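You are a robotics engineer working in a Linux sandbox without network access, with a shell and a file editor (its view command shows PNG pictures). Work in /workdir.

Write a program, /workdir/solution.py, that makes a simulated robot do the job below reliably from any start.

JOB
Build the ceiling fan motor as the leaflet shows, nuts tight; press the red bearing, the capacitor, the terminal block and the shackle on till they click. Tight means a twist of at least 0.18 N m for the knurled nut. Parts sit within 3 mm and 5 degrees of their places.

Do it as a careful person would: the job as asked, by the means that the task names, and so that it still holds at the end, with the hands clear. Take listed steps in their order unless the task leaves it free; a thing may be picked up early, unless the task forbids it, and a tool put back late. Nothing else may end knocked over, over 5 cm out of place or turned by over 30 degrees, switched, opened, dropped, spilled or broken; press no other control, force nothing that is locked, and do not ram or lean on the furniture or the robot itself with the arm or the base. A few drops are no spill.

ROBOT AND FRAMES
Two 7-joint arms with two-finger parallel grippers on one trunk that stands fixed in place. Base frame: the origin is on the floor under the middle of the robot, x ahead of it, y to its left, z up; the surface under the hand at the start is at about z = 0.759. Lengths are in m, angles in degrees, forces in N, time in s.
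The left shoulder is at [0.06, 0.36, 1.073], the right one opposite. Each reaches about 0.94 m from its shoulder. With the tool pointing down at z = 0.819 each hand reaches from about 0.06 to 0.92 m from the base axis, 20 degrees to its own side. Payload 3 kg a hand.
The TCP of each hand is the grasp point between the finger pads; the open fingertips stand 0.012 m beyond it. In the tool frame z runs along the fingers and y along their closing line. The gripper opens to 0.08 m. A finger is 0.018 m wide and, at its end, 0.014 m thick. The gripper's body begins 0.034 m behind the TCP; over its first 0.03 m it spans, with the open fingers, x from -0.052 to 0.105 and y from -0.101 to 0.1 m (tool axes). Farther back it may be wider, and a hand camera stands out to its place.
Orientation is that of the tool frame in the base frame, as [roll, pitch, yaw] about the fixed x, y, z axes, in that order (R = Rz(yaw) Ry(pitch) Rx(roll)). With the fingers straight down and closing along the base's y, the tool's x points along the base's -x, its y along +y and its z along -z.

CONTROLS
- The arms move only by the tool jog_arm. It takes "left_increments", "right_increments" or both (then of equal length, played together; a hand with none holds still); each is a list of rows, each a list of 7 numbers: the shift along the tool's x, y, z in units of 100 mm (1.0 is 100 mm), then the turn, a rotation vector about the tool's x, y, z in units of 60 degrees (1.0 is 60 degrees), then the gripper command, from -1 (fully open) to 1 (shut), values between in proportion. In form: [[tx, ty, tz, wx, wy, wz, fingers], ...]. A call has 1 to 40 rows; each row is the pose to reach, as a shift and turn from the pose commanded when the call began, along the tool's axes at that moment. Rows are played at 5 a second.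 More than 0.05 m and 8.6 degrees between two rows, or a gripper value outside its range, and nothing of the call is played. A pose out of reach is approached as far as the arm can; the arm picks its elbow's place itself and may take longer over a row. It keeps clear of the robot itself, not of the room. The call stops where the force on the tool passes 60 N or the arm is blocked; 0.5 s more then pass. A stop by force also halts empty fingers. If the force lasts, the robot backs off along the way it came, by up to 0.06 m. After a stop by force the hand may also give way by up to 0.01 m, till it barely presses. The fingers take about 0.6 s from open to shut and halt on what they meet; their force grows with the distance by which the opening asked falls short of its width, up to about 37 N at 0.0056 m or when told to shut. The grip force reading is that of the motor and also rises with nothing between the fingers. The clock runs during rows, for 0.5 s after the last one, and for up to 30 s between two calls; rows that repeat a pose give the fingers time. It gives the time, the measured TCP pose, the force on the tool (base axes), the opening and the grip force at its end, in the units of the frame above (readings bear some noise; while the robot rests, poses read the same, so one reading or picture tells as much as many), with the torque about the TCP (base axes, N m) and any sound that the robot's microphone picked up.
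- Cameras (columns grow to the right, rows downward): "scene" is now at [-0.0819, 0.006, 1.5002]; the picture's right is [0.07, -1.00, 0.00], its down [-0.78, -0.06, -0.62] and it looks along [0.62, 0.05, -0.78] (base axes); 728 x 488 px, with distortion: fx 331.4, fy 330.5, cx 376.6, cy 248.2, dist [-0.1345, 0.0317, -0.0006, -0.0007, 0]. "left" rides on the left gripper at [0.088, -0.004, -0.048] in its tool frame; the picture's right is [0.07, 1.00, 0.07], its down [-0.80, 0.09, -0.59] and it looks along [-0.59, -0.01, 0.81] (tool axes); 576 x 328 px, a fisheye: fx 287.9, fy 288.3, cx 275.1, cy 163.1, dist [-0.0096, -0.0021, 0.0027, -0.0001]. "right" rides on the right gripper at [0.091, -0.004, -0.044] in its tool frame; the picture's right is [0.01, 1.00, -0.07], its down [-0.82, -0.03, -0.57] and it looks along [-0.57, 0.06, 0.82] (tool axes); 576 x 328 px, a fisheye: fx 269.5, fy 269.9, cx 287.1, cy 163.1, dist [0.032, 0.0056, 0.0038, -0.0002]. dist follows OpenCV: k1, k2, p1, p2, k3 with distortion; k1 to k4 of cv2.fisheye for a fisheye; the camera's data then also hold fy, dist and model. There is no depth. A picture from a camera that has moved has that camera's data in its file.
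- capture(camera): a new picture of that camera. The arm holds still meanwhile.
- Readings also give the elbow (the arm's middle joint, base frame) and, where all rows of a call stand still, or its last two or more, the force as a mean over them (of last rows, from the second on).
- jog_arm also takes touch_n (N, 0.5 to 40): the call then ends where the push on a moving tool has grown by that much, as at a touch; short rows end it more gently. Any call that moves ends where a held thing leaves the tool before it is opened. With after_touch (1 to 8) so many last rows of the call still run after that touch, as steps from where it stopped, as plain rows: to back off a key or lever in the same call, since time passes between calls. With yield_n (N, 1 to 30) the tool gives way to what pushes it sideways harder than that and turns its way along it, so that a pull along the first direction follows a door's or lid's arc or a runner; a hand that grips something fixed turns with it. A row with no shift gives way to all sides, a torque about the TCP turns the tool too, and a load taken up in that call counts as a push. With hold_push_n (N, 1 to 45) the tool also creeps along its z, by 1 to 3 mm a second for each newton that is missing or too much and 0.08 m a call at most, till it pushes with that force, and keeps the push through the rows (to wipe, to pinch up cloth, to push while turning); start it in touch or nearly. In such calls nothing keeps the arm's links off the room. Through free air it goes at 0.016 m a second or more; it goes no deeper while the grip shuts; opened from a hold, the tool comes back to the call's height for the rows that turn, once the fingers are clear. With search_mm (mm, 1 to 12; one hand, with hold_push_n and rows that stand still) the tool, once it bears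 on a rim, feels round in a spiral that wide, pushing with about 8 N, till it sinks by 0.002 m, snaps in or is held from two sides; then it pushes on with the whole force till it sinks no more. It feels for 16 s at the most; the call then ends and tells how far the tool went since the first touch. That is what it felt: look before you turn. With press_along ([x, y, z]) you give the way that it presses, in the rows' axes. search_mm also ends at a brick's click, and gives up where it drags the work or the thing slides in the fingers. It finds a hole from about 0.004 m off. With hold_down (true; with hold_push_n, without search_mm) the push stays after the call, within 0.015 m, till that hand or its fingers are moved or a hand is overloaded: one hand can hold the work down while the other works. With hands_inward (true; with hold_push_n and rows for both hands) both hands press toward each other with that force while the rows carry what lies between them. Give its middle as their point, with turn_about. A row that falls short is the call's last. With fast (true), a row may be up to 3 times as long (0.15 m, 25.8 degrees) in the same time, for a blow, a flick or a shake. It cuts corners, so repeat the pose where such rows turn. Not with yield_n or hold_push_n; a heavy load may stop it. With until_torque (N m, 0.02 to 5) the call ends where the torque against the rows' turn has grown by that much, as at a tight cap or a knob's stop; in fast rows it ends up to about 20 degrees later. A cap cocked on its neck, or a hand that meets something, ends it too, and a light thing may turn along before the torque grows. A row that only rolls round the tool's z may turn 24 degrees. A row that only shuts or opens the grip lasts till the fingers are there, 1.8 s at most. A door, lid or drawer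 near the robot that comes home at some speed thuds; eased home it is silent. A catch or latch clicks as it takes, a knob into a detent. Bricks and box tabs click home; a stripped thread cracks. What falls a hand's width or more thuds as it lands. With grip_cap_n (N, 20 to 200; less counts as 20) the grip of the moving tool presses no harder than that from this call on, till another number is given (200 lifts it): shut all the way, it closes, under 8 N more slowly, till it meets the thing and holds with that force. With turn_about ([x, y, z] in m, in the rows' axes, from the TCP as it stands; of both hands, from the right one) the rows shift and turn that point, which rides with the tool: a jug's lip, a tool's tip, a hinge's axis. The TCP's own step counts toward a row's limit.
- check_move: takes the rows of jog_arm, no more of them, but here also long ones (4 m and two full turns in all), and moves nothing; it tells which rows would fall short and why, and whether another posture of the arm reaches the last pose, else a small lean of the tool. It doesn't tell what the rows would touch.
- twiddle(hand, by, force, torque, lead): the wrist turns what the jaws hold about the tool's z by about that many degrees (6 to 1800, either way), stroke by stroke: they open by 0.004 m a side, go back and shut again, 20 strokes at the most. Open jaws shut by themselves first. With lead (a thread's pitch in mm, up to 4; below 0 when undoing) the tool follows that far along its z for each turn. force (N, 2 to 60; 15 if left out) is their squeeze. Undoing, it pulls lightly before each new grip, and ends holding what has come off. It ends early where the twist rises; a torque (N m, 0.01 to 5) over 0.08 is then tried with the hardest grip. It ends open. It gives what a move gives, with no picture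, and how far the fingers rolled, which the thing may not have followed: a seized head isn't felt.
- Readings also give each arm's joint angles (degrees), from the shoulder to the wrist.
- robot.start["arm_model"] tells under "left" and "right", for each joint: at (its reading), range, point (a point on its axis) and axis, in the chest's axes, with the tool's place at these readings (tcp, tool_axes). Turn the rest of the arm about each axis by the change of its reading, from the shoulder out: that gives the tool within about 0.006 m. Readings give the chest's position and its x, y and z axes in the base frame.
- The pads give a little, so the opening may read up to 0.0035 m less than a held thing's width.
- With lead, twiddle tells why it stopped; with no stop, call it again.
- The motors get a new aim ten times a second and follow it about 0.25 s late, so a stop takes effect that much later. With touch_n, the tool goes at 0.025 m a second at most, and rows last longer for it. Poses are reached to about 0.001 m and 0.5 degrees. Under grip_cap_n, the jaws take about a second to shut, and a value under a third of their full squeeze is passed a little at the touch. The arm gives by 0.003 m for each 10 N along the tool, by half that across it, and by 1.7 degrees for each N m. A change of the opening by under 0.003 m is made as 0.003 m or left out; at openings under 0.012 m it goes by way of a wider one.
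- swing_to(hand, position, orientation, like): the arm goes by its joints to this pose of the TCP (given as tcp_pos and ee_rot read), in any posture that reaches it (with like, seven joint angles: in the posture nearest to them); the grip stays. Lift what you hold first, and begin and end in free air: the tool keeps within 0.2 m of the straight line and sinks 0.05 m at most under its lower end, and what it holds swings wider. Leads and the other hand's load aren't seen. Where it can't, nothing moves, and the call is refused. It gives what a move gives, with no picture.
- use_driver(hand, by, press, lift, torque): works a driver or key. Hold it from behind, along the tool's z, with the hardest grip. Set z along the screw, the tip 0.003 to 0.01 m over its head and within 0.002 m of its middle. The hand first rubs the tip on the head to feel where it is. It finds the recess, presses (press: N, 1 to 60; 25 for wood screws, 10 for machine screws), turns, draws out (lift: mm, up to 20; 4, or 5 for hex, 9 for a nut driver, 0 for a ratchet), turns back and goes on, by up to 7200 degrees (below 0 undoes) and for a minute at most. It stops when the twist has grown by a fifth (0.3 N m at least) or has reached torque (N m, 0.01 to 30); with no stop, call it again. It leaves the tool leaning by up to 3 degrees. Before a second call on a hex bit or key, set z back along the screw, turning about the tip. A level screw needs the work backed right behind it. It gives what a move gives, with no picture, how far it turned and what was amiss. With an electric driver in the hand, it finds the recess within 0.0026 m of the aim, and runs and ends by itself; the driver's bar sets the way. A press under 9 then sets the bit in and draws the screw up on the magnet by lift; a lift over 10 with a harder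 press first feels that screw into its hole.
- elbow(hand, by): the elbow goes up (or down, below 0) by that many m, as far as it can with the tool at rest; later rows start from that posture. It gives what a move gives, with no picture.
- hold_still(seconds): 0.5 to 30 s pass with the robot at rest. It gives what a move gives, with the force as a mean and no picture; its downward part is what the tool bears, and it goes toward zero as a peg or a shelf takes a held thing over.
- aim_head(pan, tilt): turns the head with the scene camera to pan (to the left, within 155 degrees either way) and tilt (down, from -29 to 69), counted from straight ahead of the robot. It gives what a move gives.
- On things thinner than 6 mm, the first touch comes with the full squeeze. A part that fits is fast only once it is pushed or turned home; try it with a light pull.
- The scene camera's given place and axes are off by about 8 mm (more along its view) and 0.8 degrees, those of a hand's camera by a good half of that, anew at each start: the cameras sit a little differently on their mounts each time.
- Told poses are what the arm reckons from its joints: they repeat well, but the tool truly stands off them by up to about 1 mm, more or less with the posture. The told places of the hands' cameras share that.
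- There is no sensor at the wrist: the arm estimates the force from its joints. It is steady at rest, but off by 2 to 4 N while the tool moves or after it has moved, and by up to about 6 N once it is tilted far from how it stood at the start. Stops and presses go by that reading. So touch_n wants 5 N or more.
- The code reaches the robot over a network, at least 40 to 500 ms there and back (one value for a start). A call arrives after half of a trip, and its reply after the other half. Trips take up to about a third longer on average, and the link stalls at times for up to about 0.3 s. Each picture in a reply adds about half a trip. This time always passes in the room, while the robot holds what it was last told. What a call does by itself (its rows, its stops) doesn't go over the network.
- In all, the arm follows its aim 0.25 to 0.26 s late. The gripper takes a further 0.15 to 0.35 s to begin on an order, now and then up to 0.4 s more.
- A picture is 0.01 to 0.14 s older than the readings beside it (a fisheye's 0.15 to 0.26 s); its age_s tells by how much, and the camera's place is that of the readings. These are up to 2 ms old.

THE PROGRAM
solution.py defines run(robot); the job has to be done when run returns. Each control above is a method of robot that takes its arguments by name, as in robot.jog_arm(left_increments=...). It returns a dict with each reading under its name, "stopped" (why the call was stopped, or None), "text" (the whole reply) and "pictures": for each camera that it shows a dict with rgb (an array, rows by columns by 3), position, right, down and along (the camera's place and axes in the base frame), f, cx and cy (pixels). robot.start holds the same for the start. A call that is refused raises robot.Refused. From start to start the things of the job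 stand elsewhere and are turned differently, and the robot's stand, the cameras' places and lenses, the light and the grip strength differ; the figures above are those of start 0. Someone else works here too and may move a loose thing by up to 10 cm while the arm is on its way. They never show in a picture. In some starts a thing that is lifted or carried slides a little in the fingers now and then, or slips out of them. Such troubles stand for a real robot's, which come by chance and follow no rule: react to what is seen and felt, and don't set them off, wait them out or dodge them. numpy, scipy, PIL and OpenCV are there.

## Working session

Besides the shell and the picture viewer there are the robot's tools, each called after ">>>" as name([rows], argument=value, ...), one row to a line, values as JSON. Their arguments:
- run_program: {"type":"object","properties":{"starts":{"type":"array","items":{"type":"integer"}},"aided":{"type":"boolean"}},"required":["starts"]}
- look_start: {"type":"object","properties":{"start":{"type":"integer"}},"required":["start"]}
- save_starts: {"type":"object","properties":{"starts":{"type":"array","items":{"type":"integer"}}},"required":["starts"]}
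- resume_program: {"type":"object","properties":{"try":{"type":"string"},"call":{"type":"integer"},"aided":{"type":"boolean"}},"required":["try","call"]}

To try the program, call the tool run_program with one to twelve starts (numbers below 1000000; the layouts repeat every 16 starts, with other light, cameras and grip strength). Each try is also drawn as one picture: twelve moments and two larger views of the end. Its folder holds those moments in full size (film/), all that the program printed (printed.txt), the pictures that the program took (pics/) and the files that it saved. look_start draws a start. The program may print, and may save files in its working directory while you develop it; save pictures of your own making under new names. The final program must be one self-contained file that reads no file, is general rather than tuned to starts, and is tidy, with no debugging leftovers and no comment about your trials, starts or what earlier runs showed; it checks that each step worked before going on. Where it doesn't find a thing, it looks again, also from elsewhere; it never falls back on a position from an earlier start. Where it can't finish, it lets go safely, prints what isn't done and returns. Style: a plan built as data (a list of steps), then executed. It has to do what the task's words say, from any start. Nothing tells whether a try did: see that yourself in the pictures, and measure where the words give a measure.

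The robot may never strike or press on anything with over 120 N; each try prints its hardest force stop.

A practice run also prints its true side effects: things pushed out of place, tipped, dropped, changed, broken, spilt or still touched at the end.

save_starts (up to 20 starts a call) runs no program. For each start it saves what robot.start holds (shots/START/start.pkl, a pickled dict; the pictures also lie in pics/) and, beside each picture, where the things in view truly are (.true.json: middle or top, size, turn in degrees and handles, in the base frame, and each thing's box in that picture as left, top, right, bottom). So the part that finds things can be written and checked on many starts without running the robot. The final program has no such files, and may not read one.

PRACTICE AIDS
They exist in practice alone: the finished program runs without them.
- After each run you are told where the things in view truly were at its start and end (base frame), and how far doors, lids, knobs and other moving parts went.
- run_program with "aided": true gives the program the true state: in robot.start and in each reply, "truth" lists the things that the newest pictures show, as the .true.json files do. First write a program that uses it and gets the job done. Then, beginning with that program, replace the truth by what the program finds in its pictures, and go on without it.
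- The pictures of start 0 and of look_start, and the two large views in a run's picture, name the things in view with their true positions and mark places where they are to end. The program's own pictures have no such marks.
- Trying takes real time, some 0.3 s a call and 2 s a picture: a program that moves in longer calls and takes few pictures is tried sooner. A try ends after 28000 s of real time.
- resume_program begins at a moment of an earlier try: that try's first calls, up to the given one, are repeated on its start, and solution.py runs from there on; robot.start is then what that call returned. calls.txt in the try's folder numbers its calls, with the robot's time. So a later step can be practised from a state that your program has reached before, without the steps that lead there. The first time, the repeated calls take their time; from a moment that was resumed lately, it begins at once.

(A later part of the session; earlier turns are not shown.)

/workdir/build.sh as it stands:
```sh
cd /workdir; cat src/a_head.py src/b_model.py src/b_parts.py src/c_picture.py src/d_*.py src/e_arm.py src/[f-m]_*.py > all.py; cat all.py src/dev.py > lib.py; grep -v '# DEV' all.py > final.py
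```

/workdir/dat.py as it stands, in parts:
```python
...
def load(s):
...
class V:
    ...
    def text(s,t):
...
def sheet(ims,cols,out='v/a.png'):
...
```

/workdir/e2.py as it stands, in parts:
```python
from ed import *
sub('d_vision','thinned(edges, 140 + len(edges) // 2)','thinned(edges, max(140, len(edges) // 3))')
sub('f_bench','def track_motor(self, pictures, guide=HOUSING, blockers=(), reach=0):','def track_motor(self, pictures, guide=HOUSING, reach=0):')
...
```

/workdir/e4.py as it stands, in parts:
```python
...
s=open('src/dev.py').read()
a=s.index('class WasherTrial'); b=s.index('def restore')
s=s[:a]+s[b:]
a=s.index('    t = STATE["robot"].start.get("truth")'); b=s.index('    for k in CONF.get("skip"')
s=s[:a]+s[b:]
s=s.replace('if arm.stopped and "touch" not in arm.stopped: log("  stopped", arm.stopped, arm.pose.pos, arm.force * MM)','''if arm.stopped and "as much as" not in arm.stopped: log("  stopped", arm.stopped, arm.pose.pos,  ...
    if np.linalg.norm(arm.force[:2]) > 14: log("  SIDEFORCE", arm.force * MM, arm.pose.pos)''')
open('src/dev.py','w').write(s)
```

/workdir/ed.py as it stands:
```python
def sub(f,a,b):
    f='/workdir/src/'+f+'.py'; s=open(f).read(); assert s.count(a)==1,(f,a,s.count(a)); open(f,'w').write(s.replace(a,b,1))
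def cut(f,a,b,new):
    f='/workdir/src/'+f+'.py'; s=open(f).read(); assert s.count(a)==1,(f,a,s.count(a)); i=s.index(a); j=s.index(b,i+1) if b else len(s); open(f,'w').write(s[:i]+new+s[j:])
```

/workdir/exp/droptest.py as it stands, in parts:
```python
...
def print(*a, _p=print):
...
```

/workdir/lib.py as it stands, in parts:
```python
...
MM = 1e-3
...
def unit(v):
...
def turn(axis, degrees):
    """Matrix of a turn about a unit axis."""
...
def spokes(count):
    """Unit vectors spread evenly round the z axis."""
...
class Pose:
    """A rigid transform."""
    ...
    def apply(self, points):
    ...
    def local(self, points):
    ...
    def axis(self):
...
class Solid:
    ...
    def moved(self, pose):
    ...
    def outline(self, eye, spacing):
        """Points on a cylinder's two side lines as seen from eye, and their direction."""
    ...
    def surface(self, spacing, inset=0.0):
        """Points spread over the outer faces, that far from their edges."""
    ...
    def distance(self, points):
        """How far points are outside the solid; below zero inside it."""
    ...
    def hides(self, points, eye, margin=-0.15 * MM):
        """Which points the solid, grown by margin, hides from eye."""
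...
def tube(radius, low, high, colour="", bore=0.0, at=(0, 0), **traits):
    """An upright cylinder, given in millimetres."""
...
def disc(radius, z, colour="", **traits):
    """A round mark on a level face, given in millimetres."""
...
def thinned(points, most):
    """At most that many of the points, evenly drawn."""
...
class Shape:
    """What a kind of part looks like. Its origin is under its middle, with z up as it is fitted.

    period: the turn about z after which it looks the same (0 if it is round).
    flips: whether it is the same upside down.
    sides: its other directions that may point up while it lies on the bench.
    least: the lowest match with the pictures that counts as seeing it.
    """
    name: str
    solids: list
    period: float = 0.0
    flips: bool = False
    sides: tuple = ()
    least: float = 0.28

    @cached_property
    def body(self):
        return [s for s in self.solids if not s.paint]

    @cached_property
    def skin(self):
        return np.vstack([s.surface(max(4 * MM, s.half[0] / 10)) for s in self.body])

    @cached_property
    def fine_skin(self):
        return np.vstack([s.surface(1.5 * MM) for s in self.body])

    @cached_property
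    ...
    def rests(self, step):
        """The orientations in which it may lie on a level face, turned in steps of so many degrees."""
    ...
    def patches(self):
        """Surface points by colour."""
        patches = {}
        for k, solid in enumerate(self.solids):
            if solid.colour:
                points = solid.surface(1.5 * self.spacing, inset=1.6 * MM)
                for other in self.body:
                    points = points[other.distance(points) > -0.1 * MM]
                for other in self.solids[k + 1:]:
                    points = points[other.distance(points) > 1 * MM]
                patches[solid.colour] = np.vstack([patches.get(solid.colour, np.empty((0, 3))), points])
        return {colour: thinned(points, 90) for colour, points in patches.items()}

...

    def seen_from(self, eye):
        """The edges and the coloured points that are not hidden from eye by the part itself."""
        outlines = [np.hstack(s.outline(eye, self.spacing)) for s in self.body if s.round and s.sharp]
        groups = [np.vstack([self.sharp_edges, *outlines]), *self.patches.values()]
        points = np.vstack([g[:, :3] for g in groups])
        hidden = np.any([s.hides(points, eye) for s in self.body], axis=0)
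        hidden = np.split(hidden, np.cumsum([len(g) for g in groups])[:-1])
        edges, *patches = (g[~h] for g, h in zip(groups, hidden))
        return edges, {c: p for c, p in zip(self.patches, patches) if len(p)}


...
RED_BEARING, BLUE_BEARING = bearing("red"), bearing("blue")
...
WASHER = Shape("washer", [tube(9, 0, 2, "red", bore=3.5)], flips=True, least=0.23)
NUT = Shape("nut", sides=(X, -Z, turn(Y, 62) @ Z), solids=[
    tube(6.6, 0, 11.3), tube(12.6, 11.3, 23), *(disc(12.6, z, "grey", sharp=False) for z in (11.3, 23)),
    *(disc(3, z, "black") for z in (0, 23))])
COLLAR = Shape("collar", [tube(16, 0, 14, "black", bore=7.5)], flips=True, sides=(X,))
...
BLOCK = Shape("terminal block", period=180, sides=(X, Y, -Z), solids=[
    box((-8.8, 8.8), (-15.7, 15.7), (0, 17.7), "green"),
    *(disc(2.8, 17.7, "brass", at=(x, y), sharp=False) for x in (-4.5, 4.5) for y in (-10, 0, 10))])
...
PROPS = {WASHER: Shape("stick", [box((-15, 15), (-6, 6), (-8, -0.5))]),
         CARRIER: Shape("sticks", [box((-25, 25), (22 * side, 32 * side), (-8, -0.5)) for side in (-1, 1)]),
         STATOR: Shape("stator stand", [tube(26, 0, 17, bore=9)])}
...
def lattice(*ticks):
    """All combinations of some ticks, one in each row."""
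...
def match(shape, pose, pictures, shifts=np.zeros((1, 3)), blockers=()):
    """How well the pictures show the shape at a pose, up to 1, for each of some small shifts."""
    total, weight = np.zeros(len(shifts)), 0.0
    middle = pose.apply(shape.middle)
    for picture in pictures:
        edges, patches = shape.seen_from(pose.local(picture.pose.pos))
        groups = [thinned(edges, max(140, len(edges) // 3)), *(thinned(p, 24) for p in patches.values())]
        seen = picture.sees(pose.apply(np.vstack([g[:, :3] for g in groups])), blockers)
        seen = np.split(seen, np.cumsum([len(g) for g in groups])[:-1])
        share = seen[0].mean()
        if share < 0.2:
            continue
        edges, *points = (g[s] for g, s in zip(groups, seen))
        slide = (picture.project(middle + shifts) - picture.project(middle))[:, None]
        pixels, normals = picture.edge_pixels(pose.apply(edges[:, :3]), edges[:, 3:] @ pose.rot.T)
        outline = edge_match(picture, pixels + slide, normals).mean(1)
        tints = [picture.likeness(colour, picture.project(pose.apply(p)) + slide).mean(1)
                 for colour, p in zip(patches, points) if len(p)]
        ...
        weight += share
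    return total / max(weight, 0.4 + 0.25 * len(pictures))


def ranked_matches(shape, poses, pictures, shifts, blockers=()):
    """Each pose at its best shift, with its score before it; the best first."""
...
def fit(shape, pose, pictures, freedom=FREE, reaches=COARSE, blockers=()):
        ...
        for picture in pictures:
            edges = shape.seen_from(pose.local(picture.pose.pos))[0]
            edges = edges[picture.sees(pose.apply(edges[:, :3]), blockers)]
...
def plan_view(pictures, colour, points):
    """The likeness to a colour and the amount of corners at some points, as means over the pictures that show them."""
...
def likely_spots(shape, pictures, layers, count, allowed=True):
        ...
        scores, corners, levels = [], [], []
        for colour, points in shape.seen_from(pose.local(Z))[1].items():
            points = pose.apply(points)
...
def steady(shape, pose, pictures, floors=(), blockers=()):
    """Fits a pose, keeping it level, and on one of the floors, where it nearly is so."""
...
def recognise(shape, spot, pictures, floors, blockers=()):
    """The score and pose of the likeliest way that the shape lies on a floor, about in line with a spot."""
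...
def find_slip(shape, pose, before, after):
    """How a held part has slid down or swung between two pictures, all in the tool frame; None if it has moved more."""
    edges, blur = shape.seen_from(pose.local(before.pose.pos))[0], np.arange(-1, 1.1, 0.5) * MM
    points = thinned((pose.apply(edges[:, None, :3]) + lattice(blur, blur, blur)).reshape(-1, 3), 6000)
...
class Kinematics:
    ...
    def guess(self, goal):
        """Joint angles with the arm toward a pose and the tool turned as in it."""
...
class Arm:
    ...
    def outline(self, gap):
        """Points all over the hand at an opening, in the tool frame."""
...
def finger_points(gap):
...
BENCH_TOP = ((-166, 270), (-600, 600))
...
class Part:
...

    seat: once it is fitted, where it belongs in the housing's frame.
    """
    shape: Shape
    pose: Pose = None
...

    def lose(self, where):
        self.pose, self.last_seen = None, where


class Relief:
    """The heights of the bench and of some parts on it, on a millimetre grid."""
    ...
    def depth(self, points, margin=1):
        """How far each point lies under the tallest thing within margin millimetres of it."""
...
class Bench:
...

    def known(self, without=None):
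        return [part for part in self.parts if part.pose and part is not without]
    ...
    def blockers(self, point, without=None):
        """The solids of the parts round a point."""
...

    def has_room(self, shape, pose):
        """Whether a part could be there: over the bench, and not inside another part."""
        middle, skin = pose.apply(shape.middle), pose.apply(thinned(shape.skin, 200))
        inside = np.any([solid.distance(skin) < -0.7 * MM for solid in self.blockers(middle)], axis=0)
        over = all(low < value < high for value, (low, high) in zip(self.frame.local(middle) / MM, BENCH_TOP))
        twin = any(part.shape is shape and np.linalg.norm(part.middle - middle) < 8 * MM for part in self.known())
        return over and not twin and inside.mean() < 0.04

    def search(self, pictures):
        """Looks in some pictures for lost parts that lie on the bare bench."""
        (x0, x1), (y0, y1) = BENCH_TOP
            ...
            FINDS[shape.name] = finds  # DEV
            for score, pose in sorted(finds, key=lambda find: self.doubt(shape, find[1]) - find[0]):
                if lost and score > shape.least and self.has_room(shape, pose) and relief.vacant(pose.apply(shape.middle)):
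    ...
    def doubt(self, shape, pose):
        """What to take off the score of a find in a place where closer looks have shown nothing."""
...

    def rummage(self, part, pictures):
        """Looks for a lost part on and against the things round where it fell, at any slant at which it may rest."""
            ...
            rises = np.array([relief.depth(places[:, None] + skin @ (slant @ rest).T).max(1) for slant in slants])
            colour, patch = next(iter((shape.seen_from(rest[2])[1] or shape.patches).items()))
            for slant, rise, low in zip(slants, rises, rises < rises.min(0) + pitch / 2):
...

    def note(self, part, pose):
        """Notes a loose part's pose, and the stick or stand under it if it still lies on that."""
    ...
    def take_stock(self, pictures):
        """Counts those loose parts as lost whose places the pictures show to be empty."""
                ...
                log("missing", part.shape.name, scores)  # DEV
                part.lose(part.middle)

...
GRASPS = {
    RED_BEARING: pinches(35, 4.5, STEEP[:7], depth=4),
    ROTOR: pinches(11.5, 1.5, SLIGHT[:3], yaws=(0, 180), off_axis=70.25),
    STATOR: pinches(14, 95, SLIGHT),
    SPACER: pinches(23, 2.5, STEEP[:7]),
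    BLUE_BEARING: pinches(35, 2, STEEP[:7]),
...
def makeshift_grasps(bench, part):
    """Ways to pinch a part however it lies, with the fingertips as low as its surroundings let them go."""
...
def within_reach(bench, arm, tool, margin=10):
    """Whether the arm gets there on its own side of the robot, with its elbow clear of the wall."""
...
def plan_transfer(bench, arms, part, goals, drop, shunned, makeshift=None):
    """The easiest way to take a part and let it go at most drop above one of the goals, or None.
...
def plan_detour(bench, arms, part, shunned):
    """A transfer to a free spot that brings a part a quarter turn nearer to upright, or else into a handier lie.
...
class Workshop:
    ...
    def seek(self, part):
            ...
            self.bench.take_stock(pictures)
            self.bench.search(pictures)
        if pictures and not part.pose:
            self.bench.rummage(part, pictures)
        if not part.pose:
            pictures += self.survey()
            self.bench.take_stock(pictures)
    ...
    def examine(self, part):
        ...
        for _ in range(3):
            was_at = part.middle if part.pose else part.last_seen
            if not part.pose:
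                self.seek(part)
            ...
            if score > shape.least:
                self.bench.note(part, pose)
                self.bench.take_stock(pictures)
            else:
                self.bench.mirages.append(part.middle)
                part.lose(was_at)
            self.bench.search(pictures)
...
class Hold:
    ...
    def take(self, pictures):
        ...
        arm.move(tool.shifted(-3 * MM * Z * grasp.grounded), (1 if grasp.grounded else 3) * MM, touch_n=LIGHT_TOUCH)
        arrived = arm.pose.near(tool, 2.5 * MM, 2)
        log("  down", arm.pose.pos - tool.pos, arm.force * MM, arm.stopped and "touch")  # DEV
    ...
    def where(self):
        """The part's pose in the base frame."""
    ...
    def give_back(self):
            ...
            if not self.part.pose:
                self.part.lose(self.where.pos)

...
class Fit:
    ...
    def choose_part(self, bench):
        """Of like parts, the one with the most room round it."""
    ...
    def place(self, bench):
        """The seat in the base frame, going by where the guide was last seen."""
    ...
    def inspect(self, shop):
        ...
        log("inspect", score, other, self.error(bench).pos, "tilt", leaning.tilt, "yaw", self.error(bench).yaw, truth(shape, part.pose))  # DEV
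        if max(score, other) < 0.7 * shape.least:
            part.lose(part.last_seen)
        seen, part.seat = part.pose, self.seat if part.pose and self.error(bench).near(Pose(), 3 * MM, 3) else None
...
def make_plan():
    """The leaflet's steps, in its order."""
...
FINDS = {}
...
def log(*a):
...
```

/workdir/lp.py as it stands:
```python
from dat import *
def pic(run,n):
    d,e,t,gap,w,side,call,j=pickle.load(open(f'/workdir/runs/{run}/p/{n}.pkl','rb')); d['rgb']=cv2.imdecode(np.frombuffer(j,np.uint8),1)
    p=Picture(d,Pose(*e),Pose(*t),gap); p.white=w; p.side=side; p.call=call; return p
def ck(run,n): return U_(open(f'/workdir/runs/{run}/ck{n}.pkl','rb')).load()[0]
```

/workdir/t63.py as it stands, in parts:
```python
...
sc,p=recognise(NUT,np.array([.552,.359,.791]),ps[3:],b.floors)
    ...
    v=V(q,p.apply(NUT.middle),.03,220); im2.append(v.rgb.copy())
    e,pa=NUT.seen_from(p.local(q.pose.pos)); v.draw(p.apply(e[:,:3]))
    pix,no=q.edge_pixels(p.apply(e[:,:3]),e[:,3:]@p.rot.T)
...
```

View /workdir/v/a.png

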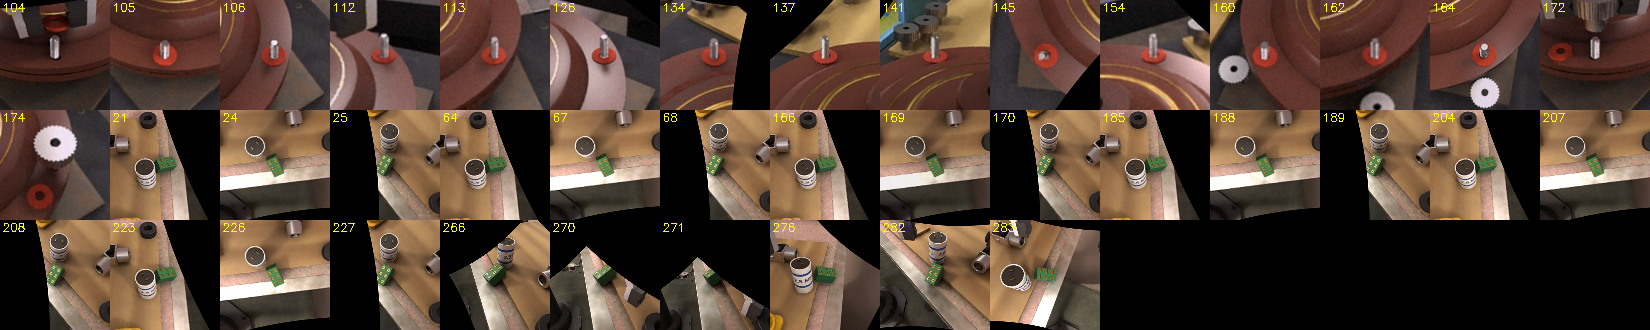

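```bash
cd /workdir; rm -rf src_043; cp -r src src_043; cat > e.py <<'E'
from ed import *
# shiny nut
sub('b_model','''    least: the lowest match with the pictures that counts as seeing it.
''','''    least: the lowest match with the pictures that counts as seeing it.
    shiny: whether it shows its colours only where it mirrors what is above it.
''')
sub('b_model','''    least: float = 0.28
''','''    least: float = 0.28
    shiny: bool = False
''')
cut('b_model','    def seen_from(self, eye):','        edges, *patches = (g[~h]','''    def mirrored(self, points, eye):
        """The directions in which the lines of sight from eye leave some points of its surface."""
        distances = np.min([s.distance(points[:, None] + 0.1 * MM * np.eye(4, 3)) for s in self.body], axis=0)
        normals, sights = unit(distances[:, :3] - distances[:, 3:]), unit(points - eye)
        return sights - 2 * normals * (sights * normals).sum(1, keepdims=True)

    def seen_from(self, eye, pose):
        """The edges and the coloured points that it shows to an eye at that pose, in its own frame."""
        eye = pose.local(eye)
        outlines = [np.hstack(s.outline(eye, self.spacing)) for s in self.body if s.round and s.sharp]
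        patches = [p[self.mirrored(p, eye) @ pose.rot[2] > 0.15] if self.shiny else p for p in self.patches.values()]
        groups = [np.vstack([self.sharp_edges, *outlines]), *patches]
        points = np.vstack([g[:, :3] for g in groups])
        hidden = np.any([s.hides(points, eye) for s in self.body], axis=0)
        hidden = np.split(hidden, np.cumsum([len(g) for g in groups])[:-1])
''')
sub('d_vision','edges, patches = shape.seen_from(pose.local(picture.pose.pos))','edges, patches = shape.seen_from(picture.pose.pos, pose)')
sub('d_vision','edges = shape.seen_from(pose.local(picture.pose.pos))[0]','edges = shape.seen_from(picture.pose.pos, pose)[0]')
sub('d_wide','shape.seen_from(pose.local(Z))','shape.seen_from(Z, pose)')
sub('d_wide','shape.seen_from(pose.local(before.pose.pos))','shape.seen_from(before.pose.pos, pose)')
sub('f_bench','shape.seen_from(rest[2])','shape.seen_from(Z, Pose(rot=rest))')
sub('b_parts','''NUT = Shape("nut", sides=(X, -Z, turn(Y, 62) @ Z), solids=[
    tube(6.6, 0, 11.3), tube(12.6, 11.3, 23), *(disc(12.6, z, "grey", sharp=False) for z in (11.3, 23)),
    *(disc(3, z, "black") for z in (0, 23))])''','''NUT = Shape("nut", sides=(X, -Z, turn(Y, 62) @ Z), shiny=True, solids=[
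    tube(6.6, 0, 11.3, "grey"), tube(12.6, 11.3, 23, "grey"), *(disc(3, z, "black") for z in (0, 23))])''')
sub('b_model','thinned(points, 90) for colour','thinned(points, 200 if self.shiny else 90) for colour')
E
PYTHONPATH=. python e.py; ./build.sh; sed -n 1,75p src/b_model.py | grep -n -A16 "def surface"; sed -i 's/NUT.seen_from(p.local(q.pose.pos))/NUT.seen_from(q.pose.pos,p)/' t63.py; OMP_NUM_THREADS=1 python t62.py; python -c "
from lib import *
print(NUT.landmark,{c:len(p) for c,p in NUT.patches.items()},{c:(len(p),p[:,2].mean()) for c,p in NUT.seen_from(Z,Pose())[1].items()})"
```

```text
44:    def surface(self, spacing, inset=0.0):
45-        """Points spread over the outer faces, that far from their edges."""
46-        def spread(low, high):
47-            if high - low <= 2 * inset:
48-                return np.array([(low + high) / 2])
49-            return np.linspace(low + inset, high - inset, int(np.ceil((high - low - 2 * inset) / spacing)) + 1)
50-
51-        if self.round:
52-            radius, _, height = self.half
53-            rings = [(r, z) for r in spread(self.bore, radius) for z in {-height, height}]
54-            rings += [(radius, z) for z in spread(-height, height) if height]
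55-            return self.pose.apply(np.vstack([spokes(int(2 * np.pi * r / spacing) + 2) * r + z * Z for r, z in rings]))
56-        faces = []
57-        for axis in range(3):
58-            ticks = [(-h, h) if k == axis else spread(-h, h) for k, h in enumerate(self.half)]
59-            faces.append(np.stack(np.meshgrid(*ticks), -1).reshape(-1, 3))
60-        return self.pose.apply(np.vstack(faces))
[[379.0, 49.0, 780.0, 0], [503.0, 143.0, 789.0, 0], [519.0, 196.0, 789.0, 0], [425.0, 226.0, 789.0, 0]]
[543. 353. 799.] 0.37 [545. 358. 790.] 90
[523. 183. 790.] 0.3 [519. 195. 789.] 0
[671. 492. 799.] 0.36 [676. 486. 798.] 53
[674. 442. 790.] 0.14 [692. 444. 777.] 62
[664. 250. 790.] 0.14 [677. 246. 785.] 69
[664. 545. 790.] 0.0 [654. 535. 780.] 0
[543. 353. 799.] 0.39 [545. 358. 790.] 90
[523. 183. 790.] 0.43 [520. 196. 789.] 0
[673. 446. 790.] 0.17 [672. 451. 792.] 57
[682. 571. 790.] 0.32 [675. 555. 799.] 73
[420. 596. 790.] 0.0 [410. 586. 780.] 0
[688. 523. 800.] 0.15 [682. 529. 796.] 56
[0.         0.         0.01412012] {'grey': 200, 'black': 12} {'grey': (37, np.float64(0.023000000000000003)), 'black': (6, np.float64(0.022999999999999996))}
```

```bash
cd /workdir; cat > e.py <<'E'
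from ed import *
sub('f_bench','''    seat: once it is fitted, where it belongs in the housing's frame.
''','''    seat: once it is fitted, where it belongs in the housing's frame.
    last_seen: where it was last seen from close by, or last held.
''')
sub('f_bench','''    def lose(self, where):
        self.pose, self.last_seen = None, where
''','''    def lose(self):
        self.pose, self.last_seen = None, self.middle if self.last_seen is None else self.last_seen
''')
sub('f_bench','''                part.lose(part.middle)''','''                part.lose()''')
sub('i_hold','''        part.lose(part.middle)''','''        part.lose()''')
sub('i_hold','''                self.part.lose(self.where.pos)''','''                self.part.last_seen = self.where.pos''')
sub('j_steps','''        if max(score, other) < 0.7 * shape.least:
            part.lose(part.last_seen)''','''        if max(score, other) < (1.1 if self.clicks else 0.7) * shape.least:
            part.lose()''')
sub('h_shop','''            was_at = part.middle if part.pose else part.last_seen
''','')
sub('h_shop','''                self.bench.note(part, pose)
                self.bench.take_stock(pictures)''','''                self.bench.note(part, pose)
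                part.last_seen = part.middle
                self.bench.take_stock(pictures)''')
sub('h_shop','part.lose(was_at)','part.lose()')
cut('f_bench','    def has_room(self','    def search(self','''    def has_room(self, shape, pose):
        """Whether a part could be there: over the bench, and not inside the machine or another part."""
        middle, skin = pose.apply(shape.middle), pose.apply(thinned(shape.skin, 200))
        solids = [s.moved(part.pose) for part in self.known() if part.shape not in PROPS.values() for s in part.shape.body]
        inside = np.any([solid.distance(skin) < -0.7 * MM for solid in solids], axis=0) | (self.bare.depth(skin) > 11 * MM)
        over = all(low < value < high for value, (low, high) in zip(self.frame.local(middle) / MM, BENCH_TOP))
        twin = any(part.shape is shape and np.linalg.norm(part.middle - middle) < 8 * MM for part in self.known())
        return over and not twin and inside.mean() < 0.04

''')
sub('f_bench','''    def known(self, without=None):''','''    @cached_property
    def bare(self):
        return Relief(self.frame, [])

    def known(self, without=None):''')
E
PYTHONPATH=. python e.py; ./build.sh; grep -h "inspect" runs/04[0-3]_start*/log.txt | grep "TRUE none" | awk '{m=$5>$6?$5:$6; print m}' | sort -n | tr '\n' ' '; echo; for f in runs/04[0-3]_start*/log.txt runs/039*/log.txt; do awk '/plan shackle/{f=1} f&&/inspect/{m=$5>$6?$5:$6; printf "%s ", m}' $f; done
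cat > t65.py <<'E'
# replay of the first seek after each drop
from lp import *
import lib,sys,re,time
CASES={'46':(1,(42,43,44),(502,7),RED_BEARING,(510,-28,805)),'46b':(1,(61,62,63),(502,7),RED_BEARING,(510,-28,805)),
 '41':(11,(127,128,129),(502,361),NUT,(545,358,790)),'47':(11,None,(544,-16),NUT,(534,31,845)),'48':(13,None,(527,31),NUT,(511,51,830)),
 '52n':(12,None,(441,150),NUT,(479,178,780)),'53n':(11,None,(611,-10),NUT,(591,16,820)),'52w':(8,(124,125,126),(513,190),WASHER,(546,201,774)),'53w':(8,None,(506,6),WASHER,(0,0,0)),
 '49b':(18,(231,232,233),(598,77),BLOCK,(674,47,831)),'52b':(18,(317,318,319),(528,-41),BLOCK,(543,-52,770))}
def case(k):
    n,ns,at,shape,true=CASES[k]; run='043_start'+k[:2]; shop=ck(run,n); b=shop.bench
    if ns is None:
        L=open(f'runs/{run}/log.txt').read().split('==== done %d '%n)[1].split('TESTDROP')[1]; m=int(re.search(r' p(\d+) inspect',L).group(1)); ns=(m+1,m+2,m+3)
    f=make_plan()[n]; p=f.choose_part(b); p.pose=None; p.last_seen=np.array([*at,830])*MM; b.mirages=[]
    return shop,b,p,[pic(run,i) for i in ns],np.array(true)*MM,f
if __name__=='__main__':
  for k in sys.argv[1:]:
    shop,b,p,ps,true,f=case(k); print(k,true*1000); t=time.time(); b.rummage(p,ps); print('  %.0fs'%(time.time()-t)); p.pose=None; b.search(ps)
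E
echo; (V=1 OMP_NUM_THREADS=1 python t65.py 46 46b 41 47 48 52n > o1.txt 2>&1 & V=1 OMP_NUM_THREADS=1 python t65.py 53n 52w 53w 49b 52b > o2.txt 2>&1; wait); cat o1.txt o2.txt | sed 's/   0    0 p0//'
```

```text
0.03 0.03 0.03 0.04 0.04 0.05 0.06 0.06 0.07 0.12 0.13 0.14 0.17 0.17 0.22 0.23 0.24 0.25 0.38 0.40 0.41 0.42 0.42 0.43 0.44 0.45 0.45 0.45 0.45 0.45 0.46 0.46 0.46 0.46 0.46 0.47 0.47 0.47 0.47 0.47 0.47 0.47 0.47 0.48 0.48 0.48 0.48 0.48 0.48 0.48 0.48 0.48 0.48 0.48 0.49 0.49 0.49 0.49 0.49 0.49 0.50 0.50 0.50 0.50 0.51 0.51 0.51 0.51 0.52 0.52 0.52 0.52 0.53 0.53 0.53 0.53 0.54 0.54 0.54 0.55 0.55 0.55 0.56 0.56 0.57 0.58 0.58 0.58 0.58 0.59 0.60 0.64 
0.47 0.45 0.48 0.53 0.47 0.46 0.50 0.48 0.47 0.44 0.46 0.45 0.46 0.48 0.48 0.48 0.47 0.48 0.50 0.47 0.47 0.49 0.48 0.48 0.52 0.50 0.50 0.49 0.47 0.45 
46 [510. -28. 805.]
 rummaged red bearing 0.16 (550.8 48.5 835.0) 130.12 4
  6s
46b [510. -28. 805.]
 rummaged red bearing 0.23 (538.9 58.0 835.7) 127.39 5
  6s
41 [545. 358. 790.]
 rummaged nut 0.37 (545.3 357.8 790.3) 90.00 12
  20s
 found nut (545.5 357.8 789.9) tilt 90.00 [0.37, 0.35, 0.36, 0.14, 0.14, 0.0]
47 [534.  31. 845.]
 rummaged nut 0.42 (536.4 28.1 846.6) 90.00 12
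  18s
48 [511.  51. 830.]
 rummaged nut 0.09 (605.4 -53.6 807.9) 67.65 4
  16s
52n [479. 178. 780.]
 rummaged nut 0.25 (338.6 33.1 773.8) 52.29 12
  17s
 found nut (479.9 178.2 779.8) tilt 66.22 [0.38, 0.57, 0.19, 0.5, 0.15, 0.24]
53n [591.  16. 820.]
 rummaged nut 0 None None 0
  18s
 found nut (422.4 131.2 760.8) tilt 0.00 [0.63, 0.59, 0.53, 0.0, 0.0, 0.19]
52w [546. 201. 774.]
 rummaged washer 0.61 (546.8 201.0 773.6) 35.99 5
  1s
 found washer (546.8 201.0 773.7) tilt 36.41 [0.61, 0.61, 0.5, 0.61, 0.5, 0.08]
53w [0. 0. 0.]
 rummaged washer 0.67 (514.2 12.0 809.2) 0.00 7
  1s
49b [674.  47. 831.]
 rummaged terminal block 0.19 (669.0 45.9 836.5) 143.91 1
  19s
52b [543. -52. 770.]
 rummaged terminal block 0.58 (543.1 -51.9 770.8) 149.62 12
  18s
 found terminal block (542.7 -52.8 769.6) tilt 156.95 [0.51, 0.51, 0.12, 0.08, 0.05, 0.11]
```

```bash
cd /workdir; cat > t64.py <<'E'
from t65 import *
ims=[]
for k in ('46','48','53n','49b'):
    shop,b,p,ps,true,f=case(k)
    ims+=[V(q,true,.05,200).text(k) for q in ps]
sheet(ims,6)
E
python t64.py
```

```text
(no output)
```

View /workdir/v/a.png

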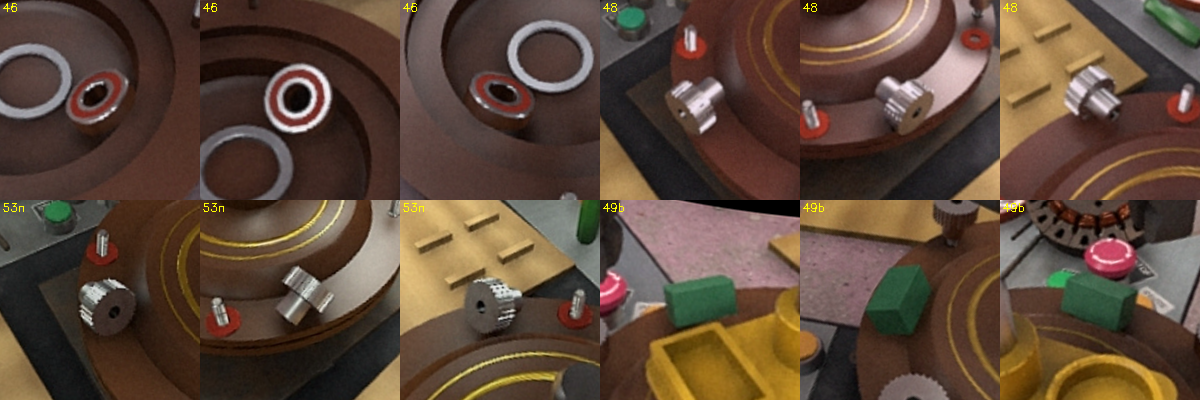

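```bash
cd /workdir; cat > e.py <<'E'
from ed import *
cut('f_bench','    def rummage(self','    def note(self','''    def resting_guesses(self, part, pictures):
        """Ways in which a part may rest on the things round where it fell, each with how well its colour stands out."""
        shape, relief = part.shape, self.relief()
        pitch, step = max(5 * MM, shape.radius / 8), min(20, np.degrees(10 * MM / shape.radius))
        ticks = np.arange(-0.12, 0.12, pitch)
        places, skin = part.last_seen + lattice(ticks, ticks, [0]), thinned(shape.skin, 120) - shape.middle
        slants = [turn(axis, k * step) for k in range(int(41 / step) + 1) for axis in spokes(6 * k or 1)]
        halo = (np.linalg.norm(skin, axis=1).max() + 5 * MM) * spokes(12)
        for rest in shape.rests(step):
            rises = np.array([relief.depth(places[:, None] + skin @ (slant @ rest).T).max(1) for slant in slants])
            colour, patch = next(iter((shape.seen_from(Z, Pose(rot=rest))[1] or shape.patches).items()))
            for slant, rise, low in zip(slants, rises, rises < rises.min(0) + pitch):
                middles, rot = (places + np.outer(rise - 1.5 * MM, Z))[low], slant @ rest
                inside, around = (plan_view(pictures, colour, middles[:, None] + points)[0].mean(1)
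                                  for points in ((thinned(patch, 24) - shape.middle) @ rot.T, halo))
                contrast = inside - 0.7 * around
                yield from ((contrast[k], middles[k], rot) for k in np.argsort(-contrast)[:50])

    def rummage(self, part, pictures):
        """Looks for a lost part on and against the things round where it fell."""
        shape, cells, near = part.shape, {}, np.arange(-4, 5, 2) * MM
        for _, middle, rot in sorted(self.resting_guesses(part, pictures), key=lambda guess: -guess[0]):
            cells.setdefault(tuple(middle[:2] // shape.radius), []).append(Pose(middle - rot @ shape.middle, rot))
        twins = np.array([other.middle for other in self.known() if other.shape is shape]).reshape(-1, 3)
        groups = [poses[:30] for poses in cells.values()
                  if np.all(np.linalg.norm(twins - poses[0].apply(shape.middle), axis=1) > 1.3 * shape.radius)]
        finds = [find for poses in groups[:30]
                 for find in ranked_matches(shape, poses, pictures, lattice(near, near, 1.5 * near))[:3]]
        poses = [steady(shape, pose, pictures) for _, pose in sorted(finds, key=lambda find: -find[0])[:20]]
        finds = [(match(shape, pose, pictures, blockers=self.blockers(pose.pos))[0] - self.doubt(shape, pose), pose)
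                 for pose in poses if self.has_room(shape, pose)]
        FINDS["rummage"] = groups, poses  # DEV
        score, pose = max(finds, key=lambda find: find[0], default=(0, None))
        log("rummaged", shape.name, score, pose and pose.apply(shape.middle), pose and pose.tilt, len(finds))  # DEV
        if score > shape.least:
            self.note(part, pose)

''')
E
PYTHONPATH=. python e.py; ./build.sh; sed -i 's/p.pose=None; b.search(ps)/g,po=FINDS["rummage"]; print("  ranks",[i for i,x in enumerate(g) if np.linalg.norm(x[0].apply(p.shape.middle)-true)<.012],[(i,round(float(match(p.shape,x,ps)[0]),2),b.has_room(p.shape,x),round(x.tilt)) for i,x in enumerate(po) if np.linalg.norm(x.apply(p.shape.middle)-true)<.012][:5])/' t65.py; (V=1 OMP_NUM_THREADS=1 python t65.py 46 46b 41 47 48 52n > o1.txt 2>&1 & V=1 OMP_NUM_THREADS=1 python t65.py 53n 52w 53w 49b 52b > o2.txt 2>&1; wait); cat o1.txt o2.txt | sed 's/   0    0 p0//; s/np\.//g' | paste - - - -
```

```text
46 [510. -28. 805.]	 rummaged red bearing 0.32 (561.0 31.4 832.0) 128.93 10	  9s	  ranks [36] []
46b [510. -28. 805.]	 rummaged red bearing 0.76 (509.9 -28.2 804.8) 31.39 11	  9s	  ranks [38] [(0, 0.76, False, 32), (1, 0.76, False, 31), (2, 0.51, False, 133)]
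41 [545. 358. 790.]	 rummaged nut 0.37 (545.3 357.8 790.3) 90.00 20	  27s	  ranks [0, 1, 2, 3, 4, 7] [(0, 0.37, False, 90), (1, 0.36, False, 90), (2, 0.37, False, 90), (3, 0.17, False, 90), (4, 0.36, False, 90)]
47 [534.  31. 845.]	 rummaged nut 0.42 (536.4 28.1 846.6) 90.00 17	  26s	  ranks [0, 1, 2, 3, 4, 5, 6] [(0, 0.42, False, 90), (1, 0.42, False, 90), (2, 0.42, False, 90), (3, 0.42, False, 90), (4, 0.42, False, 90)]
48 [511.  51. 830.]	 rummaged nut 0.43 (511.1 51.4 829.8) 90.00 19	  25s	  ranks [0, 1, 2, 3, 4, 5] [(0, 0.43, False, 90), (1, 0.43, False, 90), (4, 0.43, False, 90), (5, 0.43, False, 90), (7, 0.24, False, 79)]
52n [479. 178. 780.]	 rummaged nut 0.38 (479.9 178.2 779.8) 66.24 15	  24s	  ranks [0, 2] [(0, 0.3, False, 66), (2, 0.18, False, 80), (5, 0.22, False, 75), (7, 0.16, False, 74), (8, 0.17, False, 74)]
53n [591.  16. 820.]	 rummaged nut 0.45 (590.1 15.4 818.5) 66.21 20	  25s	  ranks [0, 1, 3, 5] [(0, 0.45, False, 66), (1, 0.45, False, 66), (2, 0.44, False, 66), (3, 0.45, False, 66), (4, 0.44, False, 66)]
52w [546. 201. 774.]	 rummaged washer 0.62 (546.7 201.1 773.6) 36.64 17	  2s	  ranks [0, 1, 2, 27, 90, 103] [(0, 0.54, False, 37), (1, 0.54, False, 37), (2, 0.54, False, 37), (3, 0.54, False, 37), (4, 0.54, False, 37)]
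53w [0. 0. 0.]	 rummaged washer 0.67 (514.2 12.0 809.2) 0.00 20	  2s	  ranks [] []
49b [674.  47. 831.]	 rummaged terminal block 0.21 (667.5 51.7 838.1) 114.12 13	  28s	  ranks [0] [(0, 0.5, False_, 158), (1, 0.28, False_, 136), (2, 0.51, False_, 112), (3, 0.15, False_, 105), (5, 0.21, True_, 114)]
52b [543. -52. 770.]	 rummaged terminal block 0.59 (543.1 -52.0 770.8) 120.36 20	  28s	  ranks [0, 1, 2, 3] [(0, 0.51, False, 157), (1, 0.51, False, 157), (2, 0.58, False, 150), (3, 0.58, False, 150), (4, 0.59, False, 120)]
```

```bash
cd /workdir; cat > e.py <<'E'
from ed import *
sub('f_bench','poses[:30] for poses in cells','poses[:22] for poses in cells')
sub('f_bench','groups[:30]','groups[:60]')
sub('f_bench','def has_room(self, shape, pose):','def has_room(self, shape, pose, overlap=0.7 * MM):')
sub('f_bench','solid.distance(skin) < -0.7 * MM for solid in solids','solid.distance(skin) < -overlap for solid in solids')
sub('f_bench','for pose in poses if self.has_room(shape, pose)]','for pose in poses if self.has_room(shape, pose, 3 * MM)]')
sub('f_bench','''            for score, pose in sorted(finds, key=lambda find: self.doubt(shape, find[1]) - find[0]):''','''            finds = [(score - self.doubt(shape, pose), pose) for score, pose in finds]
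            for score, pose in sorted(finds, key=lambda find: -find[0]):''')
sub('h_shop','''            self.bench.search(pictures)
        if pictures and not part.pose:
            self.bench.rummage(part, pictures)
''','''            self.bench.rummage(part, pictures)
            self.bench.search(pictures)
''')
sub('i_hold','''        arrived = arm.pose.near(tool, 2.5 * MM, 2)''','''        arrived = arm.pose.near(tool, 2.5 * MM, 2) or not arm.stopped''')
E
PYTHONPATH=. python e.py; ./build.sh; sed -n '/^class Arm/,$p' src/e_arm.py;  V=1 OMP_NUM_THREADS=1 python t65.py 46 49b | cut -c1-100
```

```text
class Arm:
    """One arm with its gripper and hand camera."""

    def __init__(self, robot, side):
        start = robot.start
        self.robot, self.side, self.rows_name = robot, side, f"{side}_increments"
        self.inward = 1 if side == "right" else -1
        chest = Pose(start["chest position"], np.transpose(start["chest axes"]))
        self.kinematics = Kinematics(start["arm_model"][side], chest)
        self.mount_error, self.tints, self.heard = Pose(), [], ""
        self._read(start)
        self.aim, self.opening = self.pose, WIDEST
        self.told_mount = self.pose.inverse() @ self.look().told
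        camera = box((-14, 14), (-14, 14), (-31, -3)).moved(self.told_mount)
        self.body = np.vstack([solid.surface(6 * MM) for solid in (*HAND, camera)])

    def _read(self, reply):
        def reading(name):
            return np.array(reply[f"{self.side}_{name}"], float)

        self.pose = Pose(reading("tcp_pos"), Rotation.from_euler("xyz", reading("ee_rot"), degrees=True).as_matrix())
        self.force, self.torque = reading("force"), reading("wrist_torque")
        self.gap, self.squeeze, self.angles = float(reading("finger_gap")), float(reading("grip_force")), reading("joint angles")
        self.stopped = reply["stopped"]
        self.heard += " ".join(line for line in reply["text"].splitlines() if "heard" in line)
        self.reply = reply  # DEV
        log_reply(self)  # DEV

    @property
    def mount(self):
        """The camera's pose in the tool frame."""
        return self.told_mount @ self.mount_error

    def outline(self, gap):
        """Points all over the hand at an opening, in the tool frame."""
        return np.vstack([finger_points(gap), self.body])

    def strain(self, tool):
        """A cost that grows as a tool pose departs from the arm's easiest."""
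        out = tool.pos - self.kinematics.shoulder
        easiest = Pose(rot=turn(Z, heading(out) + 20 * self.inward) @ DOWN)
        return (tool.offset(easiest)[1] / 70) ** 2 + 40 * max(0.0, np.linalg.norm(out[:2]) - 0.5)

    def look(self):
        data = self.robot.capture(camera=self.side)["pictures"][self.side]
        picture = Picture(data, self.mount_error, self.pose, self.gap)
        if self.gap > 0.9 * WIDEST or not self.tints:
            self.tints.append(picture.finger_tint)
        picture.white = np.median(self.tints, axis=0)
        log_picture(self, picture, data)  # DEV
        return picture

    def _rows(self, poses, openings):
        """As many of the poses as one call takes, as its rows."""
        rows = []
        for pose, opening in zip(poses[:40], openings):
            step = self.aim.inverse() @ pose
            swing = turn_vector(step.rot)
            if np.linalg.norm(swing) > 170:
                break
            rows.append(np.r_[step.pos * 10, swing / 60, np.clip(1 - 2 * opening / WIDEST, -1, 1)].round(3).tolist())
        return rows

    def can_follow(self, poses):
        rows = self._rows(poses[::-1][::len(poses) // 20 + 1][::-1], itertools.repeat(self.opening))
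        reply = self.robot.check_move(**{self.rows_name: rows})
        if "short" in reply["text"]: log("check_move", reply["text"])  # DEV
        return "short" not in reply["text"]

    def follow(self, poses, openings=None, **options):
        """Plays poses as rows, each with its opening if these are given; tells whether all were played."""
        openings = openings or [self.opening] * len(poses)
        while poses:
            rows = self._rows(poses, openings)
            self._read(self.robot.jog_arm(**{self.rows_name: rows}, **options))
            last, self.opening = np.array(rows[-1]), openings[len(rows) - 1]
            poses, openings = poses[len(rows):], openings[len(rows):]
            self.aim = self.aim @ Pose(last[:3] / 10, turn(last[3:6], 60))
            if self.stopped or not self.aim.near(self.pose, 22 * MM, 4):
                self.aim = self.pose.shifted(-0.3 * MM * self.force[2] * Z * (self.force[2] > 5))
                return False
        return True

    def move(self, goal, stride=40 * MM, **options):
        """Goes straight to a pose."""
        return self.follow(line(self.aim, goal, stride) + [goal], **options)

    def settle(self, goal, within=0.35 * MM):
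        """Goes to a pose in free air; since the arm ends a little differently each time, until it is that close."""
        self.move(goal, 10 * MM)
        for side in spokes(7)[3 * np.arange(7) % 7]:
            miss = self.pose.pos - goal.pos
            if np.linalg.norm(miss * (1, 1, 0.4)) < within:
                break
            self.aim = self.aim.shifted(0.5 * miss)
            self.follow([goal.shifted(1.5 * MM * side)] * 2 + [goal])

    def grip(self, opening):
        self.opening = opening
        self.follow([self.aim] * 2)

    def swing(self, goal, angles):
        """Goes to a pose by the joints, into the posture of those angles; tells whether it could."""
        euler = Rotation.from_matrix(goal.rot).as_euler("xyz", degrees=True)
        try:
            self._read(self.robot.swing_to(hand=self.side, position=goal.pos.tolist(),
                                           orientation=euler.tolist(), like=angles.tolist()))
        except self.robot.Refused:
            log("NOTE", "swing refused", sys.exc_info()[1])  # DEV
            return False
        self.aim = self.pose
        if np.abs(self.angles - angles)[[1, 3, 4, 5, 6]].max() > 8 or not self.pose.near(goal, 2 * MM, 1): log("NOTE", "swing off", (self.angles - angles) * MM, self.pose.offset(goal))  # DEV
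        if self.stopped:
            raise Trouble(f"the {self.side} arm was stopped ({self.stopped})")
        return True


@lru_cache(maxsize=64)
def finger_points(gap):
    return np.vstack([solid.surface(3 * MM) for solid in finger_solids(gap)])


def line(start, goal, stride, swing=7.5):
    """Evenly spaced poses from just after start to goal."""
    shift, spin = goal.pos - start.pos, turn_vector(goal.rot @ start.rot.T)
    count = int(max(1, np.ceil(np.linalg.norm(shift) / stride), np.ceil(np.linalg.norm(spin) / swing)))
    return [start.shifted(shift * k / count).turned(turn(spin, k / count)) for k in range(1, count + 1)]


def paced(path, stride):
    """Rows along a chain of poses, about a stride apart, that begin and end gently."""
    fine = [pose for a, b in zip(path, path[1:]) for pose in line(a, b, stride / 8, 1.0)]
    rows = [path[0]]
    for k, (pose, following) in enumerate(zip(fine, fine[1:])):
        share = min(1.0, 0.3 + min(k, len(fine) - k) / 20)
        if not rows[-1].near(following, share * stride, share * 8):
            rows.append(pose)
    return rows[1:] + [path[-1]] * 2


46 [510. -28. 805.]
   0    0 p0 rummaged red bearing 0.73 (510.1 -28.2 804.6) 31.58 17
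  9s
  ranks [36] [(0, 0.73, False, 32), (1, 0.73, False, 32), (2, 0.73, False, 32), (3, 0.58, False, 40)
49b [674.  47. 831.]
   0    0 p0 rummaged terminal block 0.51 (673.9 47.0 830.8) 111.76 20
  28s
  ranks [0] [(0, 0.5, False, 158), (1, 0.51, False, 112), (2, 0.18, False, 140), (3, 0.15, False, 10
```

```bash
cd /workdir; cat > t66.py <<'E'
from t65 import *
import pickle,os
FLAT={'47w':(9,(143,144),(529.9,143.9,764.8)),'49w':(7,(106,107),(685.6,198.9,770.7)),'49x':(9,(128,129),(661.7,161.4,760.3)),'52x':(9,(188,189),(538.3,164.6,768)),
 '53x':(10,(160,161),(500.1,193.9,758.4)),'53y':(10,(156,157),(613.9,92.7,765.6)),'47b':(18,(282,283),(385.9,-357.2,778.5)),'48b':(18,(274,275),(513.5,-52.8,839.6))}
def setup(k):
    fn='data/drop_%s.pkl'%k
    if k in FLAT:
        n,ns,at=FLAT[k]; run='043_start'+k[:2]; shop=ck(run,n); b=shop.bench; f=make_plan()[n]; p=f.choose_part(b); p.pose=None
        for q in b.known():
            if q.shape is p.shape and np.linalg.norm(q.middle-np.array(at)*MM)<.01: q.pose=None
        b.note(p,recognise(p.shape,np.array(at)*MM,[pic(run,i) for i in ns],b.floors)[1])
    else:
        shop,b,p,ps,true,f=case(k)
        if os.path.exists(fn): b.note(p,Pose(*pickle.load(open(fn,'rb'))))
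        else: b.rummage(p,ps); pickle.dump((p.pose.pos,p.pose.rot),open(fn,'wb'))
    return shop,b,p,f
def show(t):
    return t and '%s c%.0f w%.0f op%.0f gr%d sw%.0f rise%.0f -> tilt %.0f'%(t.arm.side,t.grasp.cost,t.grasp.width*1e3,t.opening*1e3,t.grasp.grounded,t.grasp.sweep*1e3,t.rise*1e3,t.goal.tilt)
if __name__=='__main__':
  for k in sys.argv[1:]:
    shop,b,p,f=setup(k); t0=time.time()
    d=p.pose.tilt<20 and plan_transfer(b,shop.arms,p,[f.place(b)],f.drop*MM,[])
    try: t=d or plan_detour(b,shop.arms,p,[])
    except Trouble: t=None
    print(k,p.shape.name,(b.frame.local(p.middle)*1e3).round(),'low %.1f'%(b.frame.local(p.pose.apply(p.shape.skin))[:,2].min()*1e3),'tilt %.0f'%p.pose.tilt,'direct' if d else 'detour',show(t),'%.0fs'%(time.time()-t0),flush=True)
E
cat > dr.sh <<'E'
(OMP_NUM_THREADS=1 python t66.py 46 41 47 48 52n 47w 49w 49x 48b > o1.txt 2>&1 & OMP_NUM_THREADS=1 python t66.py 53n 52w 53w 49b 52b 52x 53x 53y 47b > o2.txt 2>&1; wait); cat o1.txt o2.txt
E
sh dr.sh
```

```text
46 red bearing [  5. -43. -11.] low -24.6 tilt 32 detour left c4 w35 op52 gr0 sw0 rise0 -> tilt 0 2s
41 nut [  6. 371. -29.] low -41.5 tilt 90 detour left c33 w25 op80 gr0 sw-24 rise0 -> tilt 0 3s
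47 nut [61. 12. 33.] low 20.5 tilt 90 detour left c7 w25 op42 gr0 sw0 rise0 -> tilt 0 2s
48 nut [27. 91. 20.] low 7.6 tilt 90 detour left c7 w25 op42 gr0 sw0 rise0 -> tilt 0 3s
52n nut [ -2. 118. -29.] low -40.7 tilt 66 detour left c11 w29 op46 gr0 sw0 rise0 -> tilt 66 4s
47w washer [ 69. 127. -49.] low -49.8 tilt 0 detour None 10s
49w washer [ 91. 151. -40.] low -40.6 tilt 0 detour None 12s
49x washer [ 68. 113. -50.] low -51.0 tilt 0 detour None 10s
48b terminal block [ 37.  10. -18.] low -36.0 tilt 83 detour None 1s
53n nut [30. 86. 17.] low 5.4 tilt 66 detour left c18 w27 op44 gr1 sw0 rise2 -> tilt 0 1s
52w washer [ 64. 142. -35.] low -41.5 tilt 37 detour None 12s
53w washer [-45.  83.   8.] low 6.7 tilt 0 direct left c42 w18 op29 gr1 sw0 rise0 -> tilt 0 1s
49b terminal block [84. -1. 21.] low 8.9 tilt 112 detour left c14 w31 op48 gr0 sw0 rise0 -> tilt 112 4s
52b terminal block [  66. -111.  -38.] low -50.5 tilt 150 detour right c17 w32 op39 gr1 sw0 rise0 -> tilt 151 0s
52x washer [ 56. 105. -41.] low -42.0 tilt 0 detour None 9s
53x washer [-60. 264. -43.] low -44.2 tilt 0 detour None 9s
53y washer [ 54. 163. -36.] low -36.9 tilt 0 detour left c8 w18 op35 gr0 sw0 rise0 -> tilt 0 2s
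47b terminal block [-134. -353.  -35.] low -49.9 tilt 22 detour None 3s
```

```bash
cd /workdir; cat > t67.py <<'E'
from t66 import *
shop,b,p,f=setup(sys.argv[1])
gs=makeshift_grasps(b,p); print(len(gs), p.pose.rot.round(2), [(q.shape.name,((q.middle-p.middle)*1e3).round()) for q in b.known(p) if np.linalg.norm(q.middle-p.middle)<.13])
cr,cl=b.relief(),b.relief(without=p)
for name,G in (('make',gs),('own',[replace(g,tool=s@g.tool) for g in GRASPS[p.shape] for s in p.shape.spins])):
  for g in G:
    t=p.pose@g.tool; a=shop.arms[0]
    if t.axis[2]>-.8: continue
    print(name,'w%.0f yaw%.0f tilt%.0f'%(g.width*1e3,t.yaw,180-t.tilt),'shut %.1f'%(cl.depth(t.apply(finger_points(g.width))).max()*1e3),'open %.1f'%(cr.depth(t.apply(finger_points(g.width+.007))).max()*1e3),'/%.1f'%(cl.depth(t.apply(finger_points(g.width+.007))).max()*1e3),'body %.1f'%(cr.depth(t.apply(a.body)).max()*1e3),within_reach(b,a,t))
E
OMP_NUM_THREADS=1 python t67.py 47b | head -40
```

```text
0 [[-0.41 -0.83 -0.37]
 [ 0.9  -0.44 -0.02]
 [-0.15 -0.34  0.93]] [('capacitor', array([25., 28., 17.])), ('shackle', array([ 90., -28.,   6.]))]
own w31 yaw-65 tilt22 shut 35.3 open 36.0 /36.0 body -11.3 False
own w31 yaw115 tilt22 shut 35.3 open 36.0 /36.0 body -11.3 False
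own w31 yaw-71 tilt31 shut 35.1 open 34.8 /34.8 body -9.5 True
own w31 yaw120 tilt21 shut 31.4 open 31.1 /31.1 body -16.2 False
own w31 yaw-60 tilt21 shut 31.4 open 31.1 /31.1 body -16.2 False
own w31 yaw109 tilt31 shut 35.1 open 34.8 /34.8 body -9.5 True
own w31 yaw125 tilt29 shut 28.8 open 28.5 /28.5 body -17.2 True
own w31 yaw-55 tilt29 shut 28.8 open 28.5 /28.5 body -14.6 False
own w18 yaw28 tilt22 shut -8.3 open 11.5 /-7.8 body -35.2 False
own w18 yaw-152 tilt22 shut -8.3 open 11.5 /-7.8 body -20.7 False
own w18 yaw30 tilt36 shut -8.9 open 11.2 /-8.4 body -27.3 False
own w18 yaw-155 tilt10 shut -9.6 open 11.3 /-9.8 body -12.9 False
own w18 yaw25 tilt10 shut -9.6 open 11.3 /-9.8 body -32.8 False
own w18 yaw-150 tilt36 shut -8.9 open 11.2 /-8.4 body 3.8 False
own w18 yaw-157 tilt13 shut -8.9 open -8.8 /-9.4 body 0.3 True
own w18 yaw23 tilt13 shut -8.9 open -8.8 /-9.4 body 0.3 True
own w18 yaw-159 tilt26 shut 8.3 open 9.7 /3.9 body 8.5 True
own w18 yaw21 tilt26 shut 8.3 open 9.7 /3.9 body 8.5 True
```

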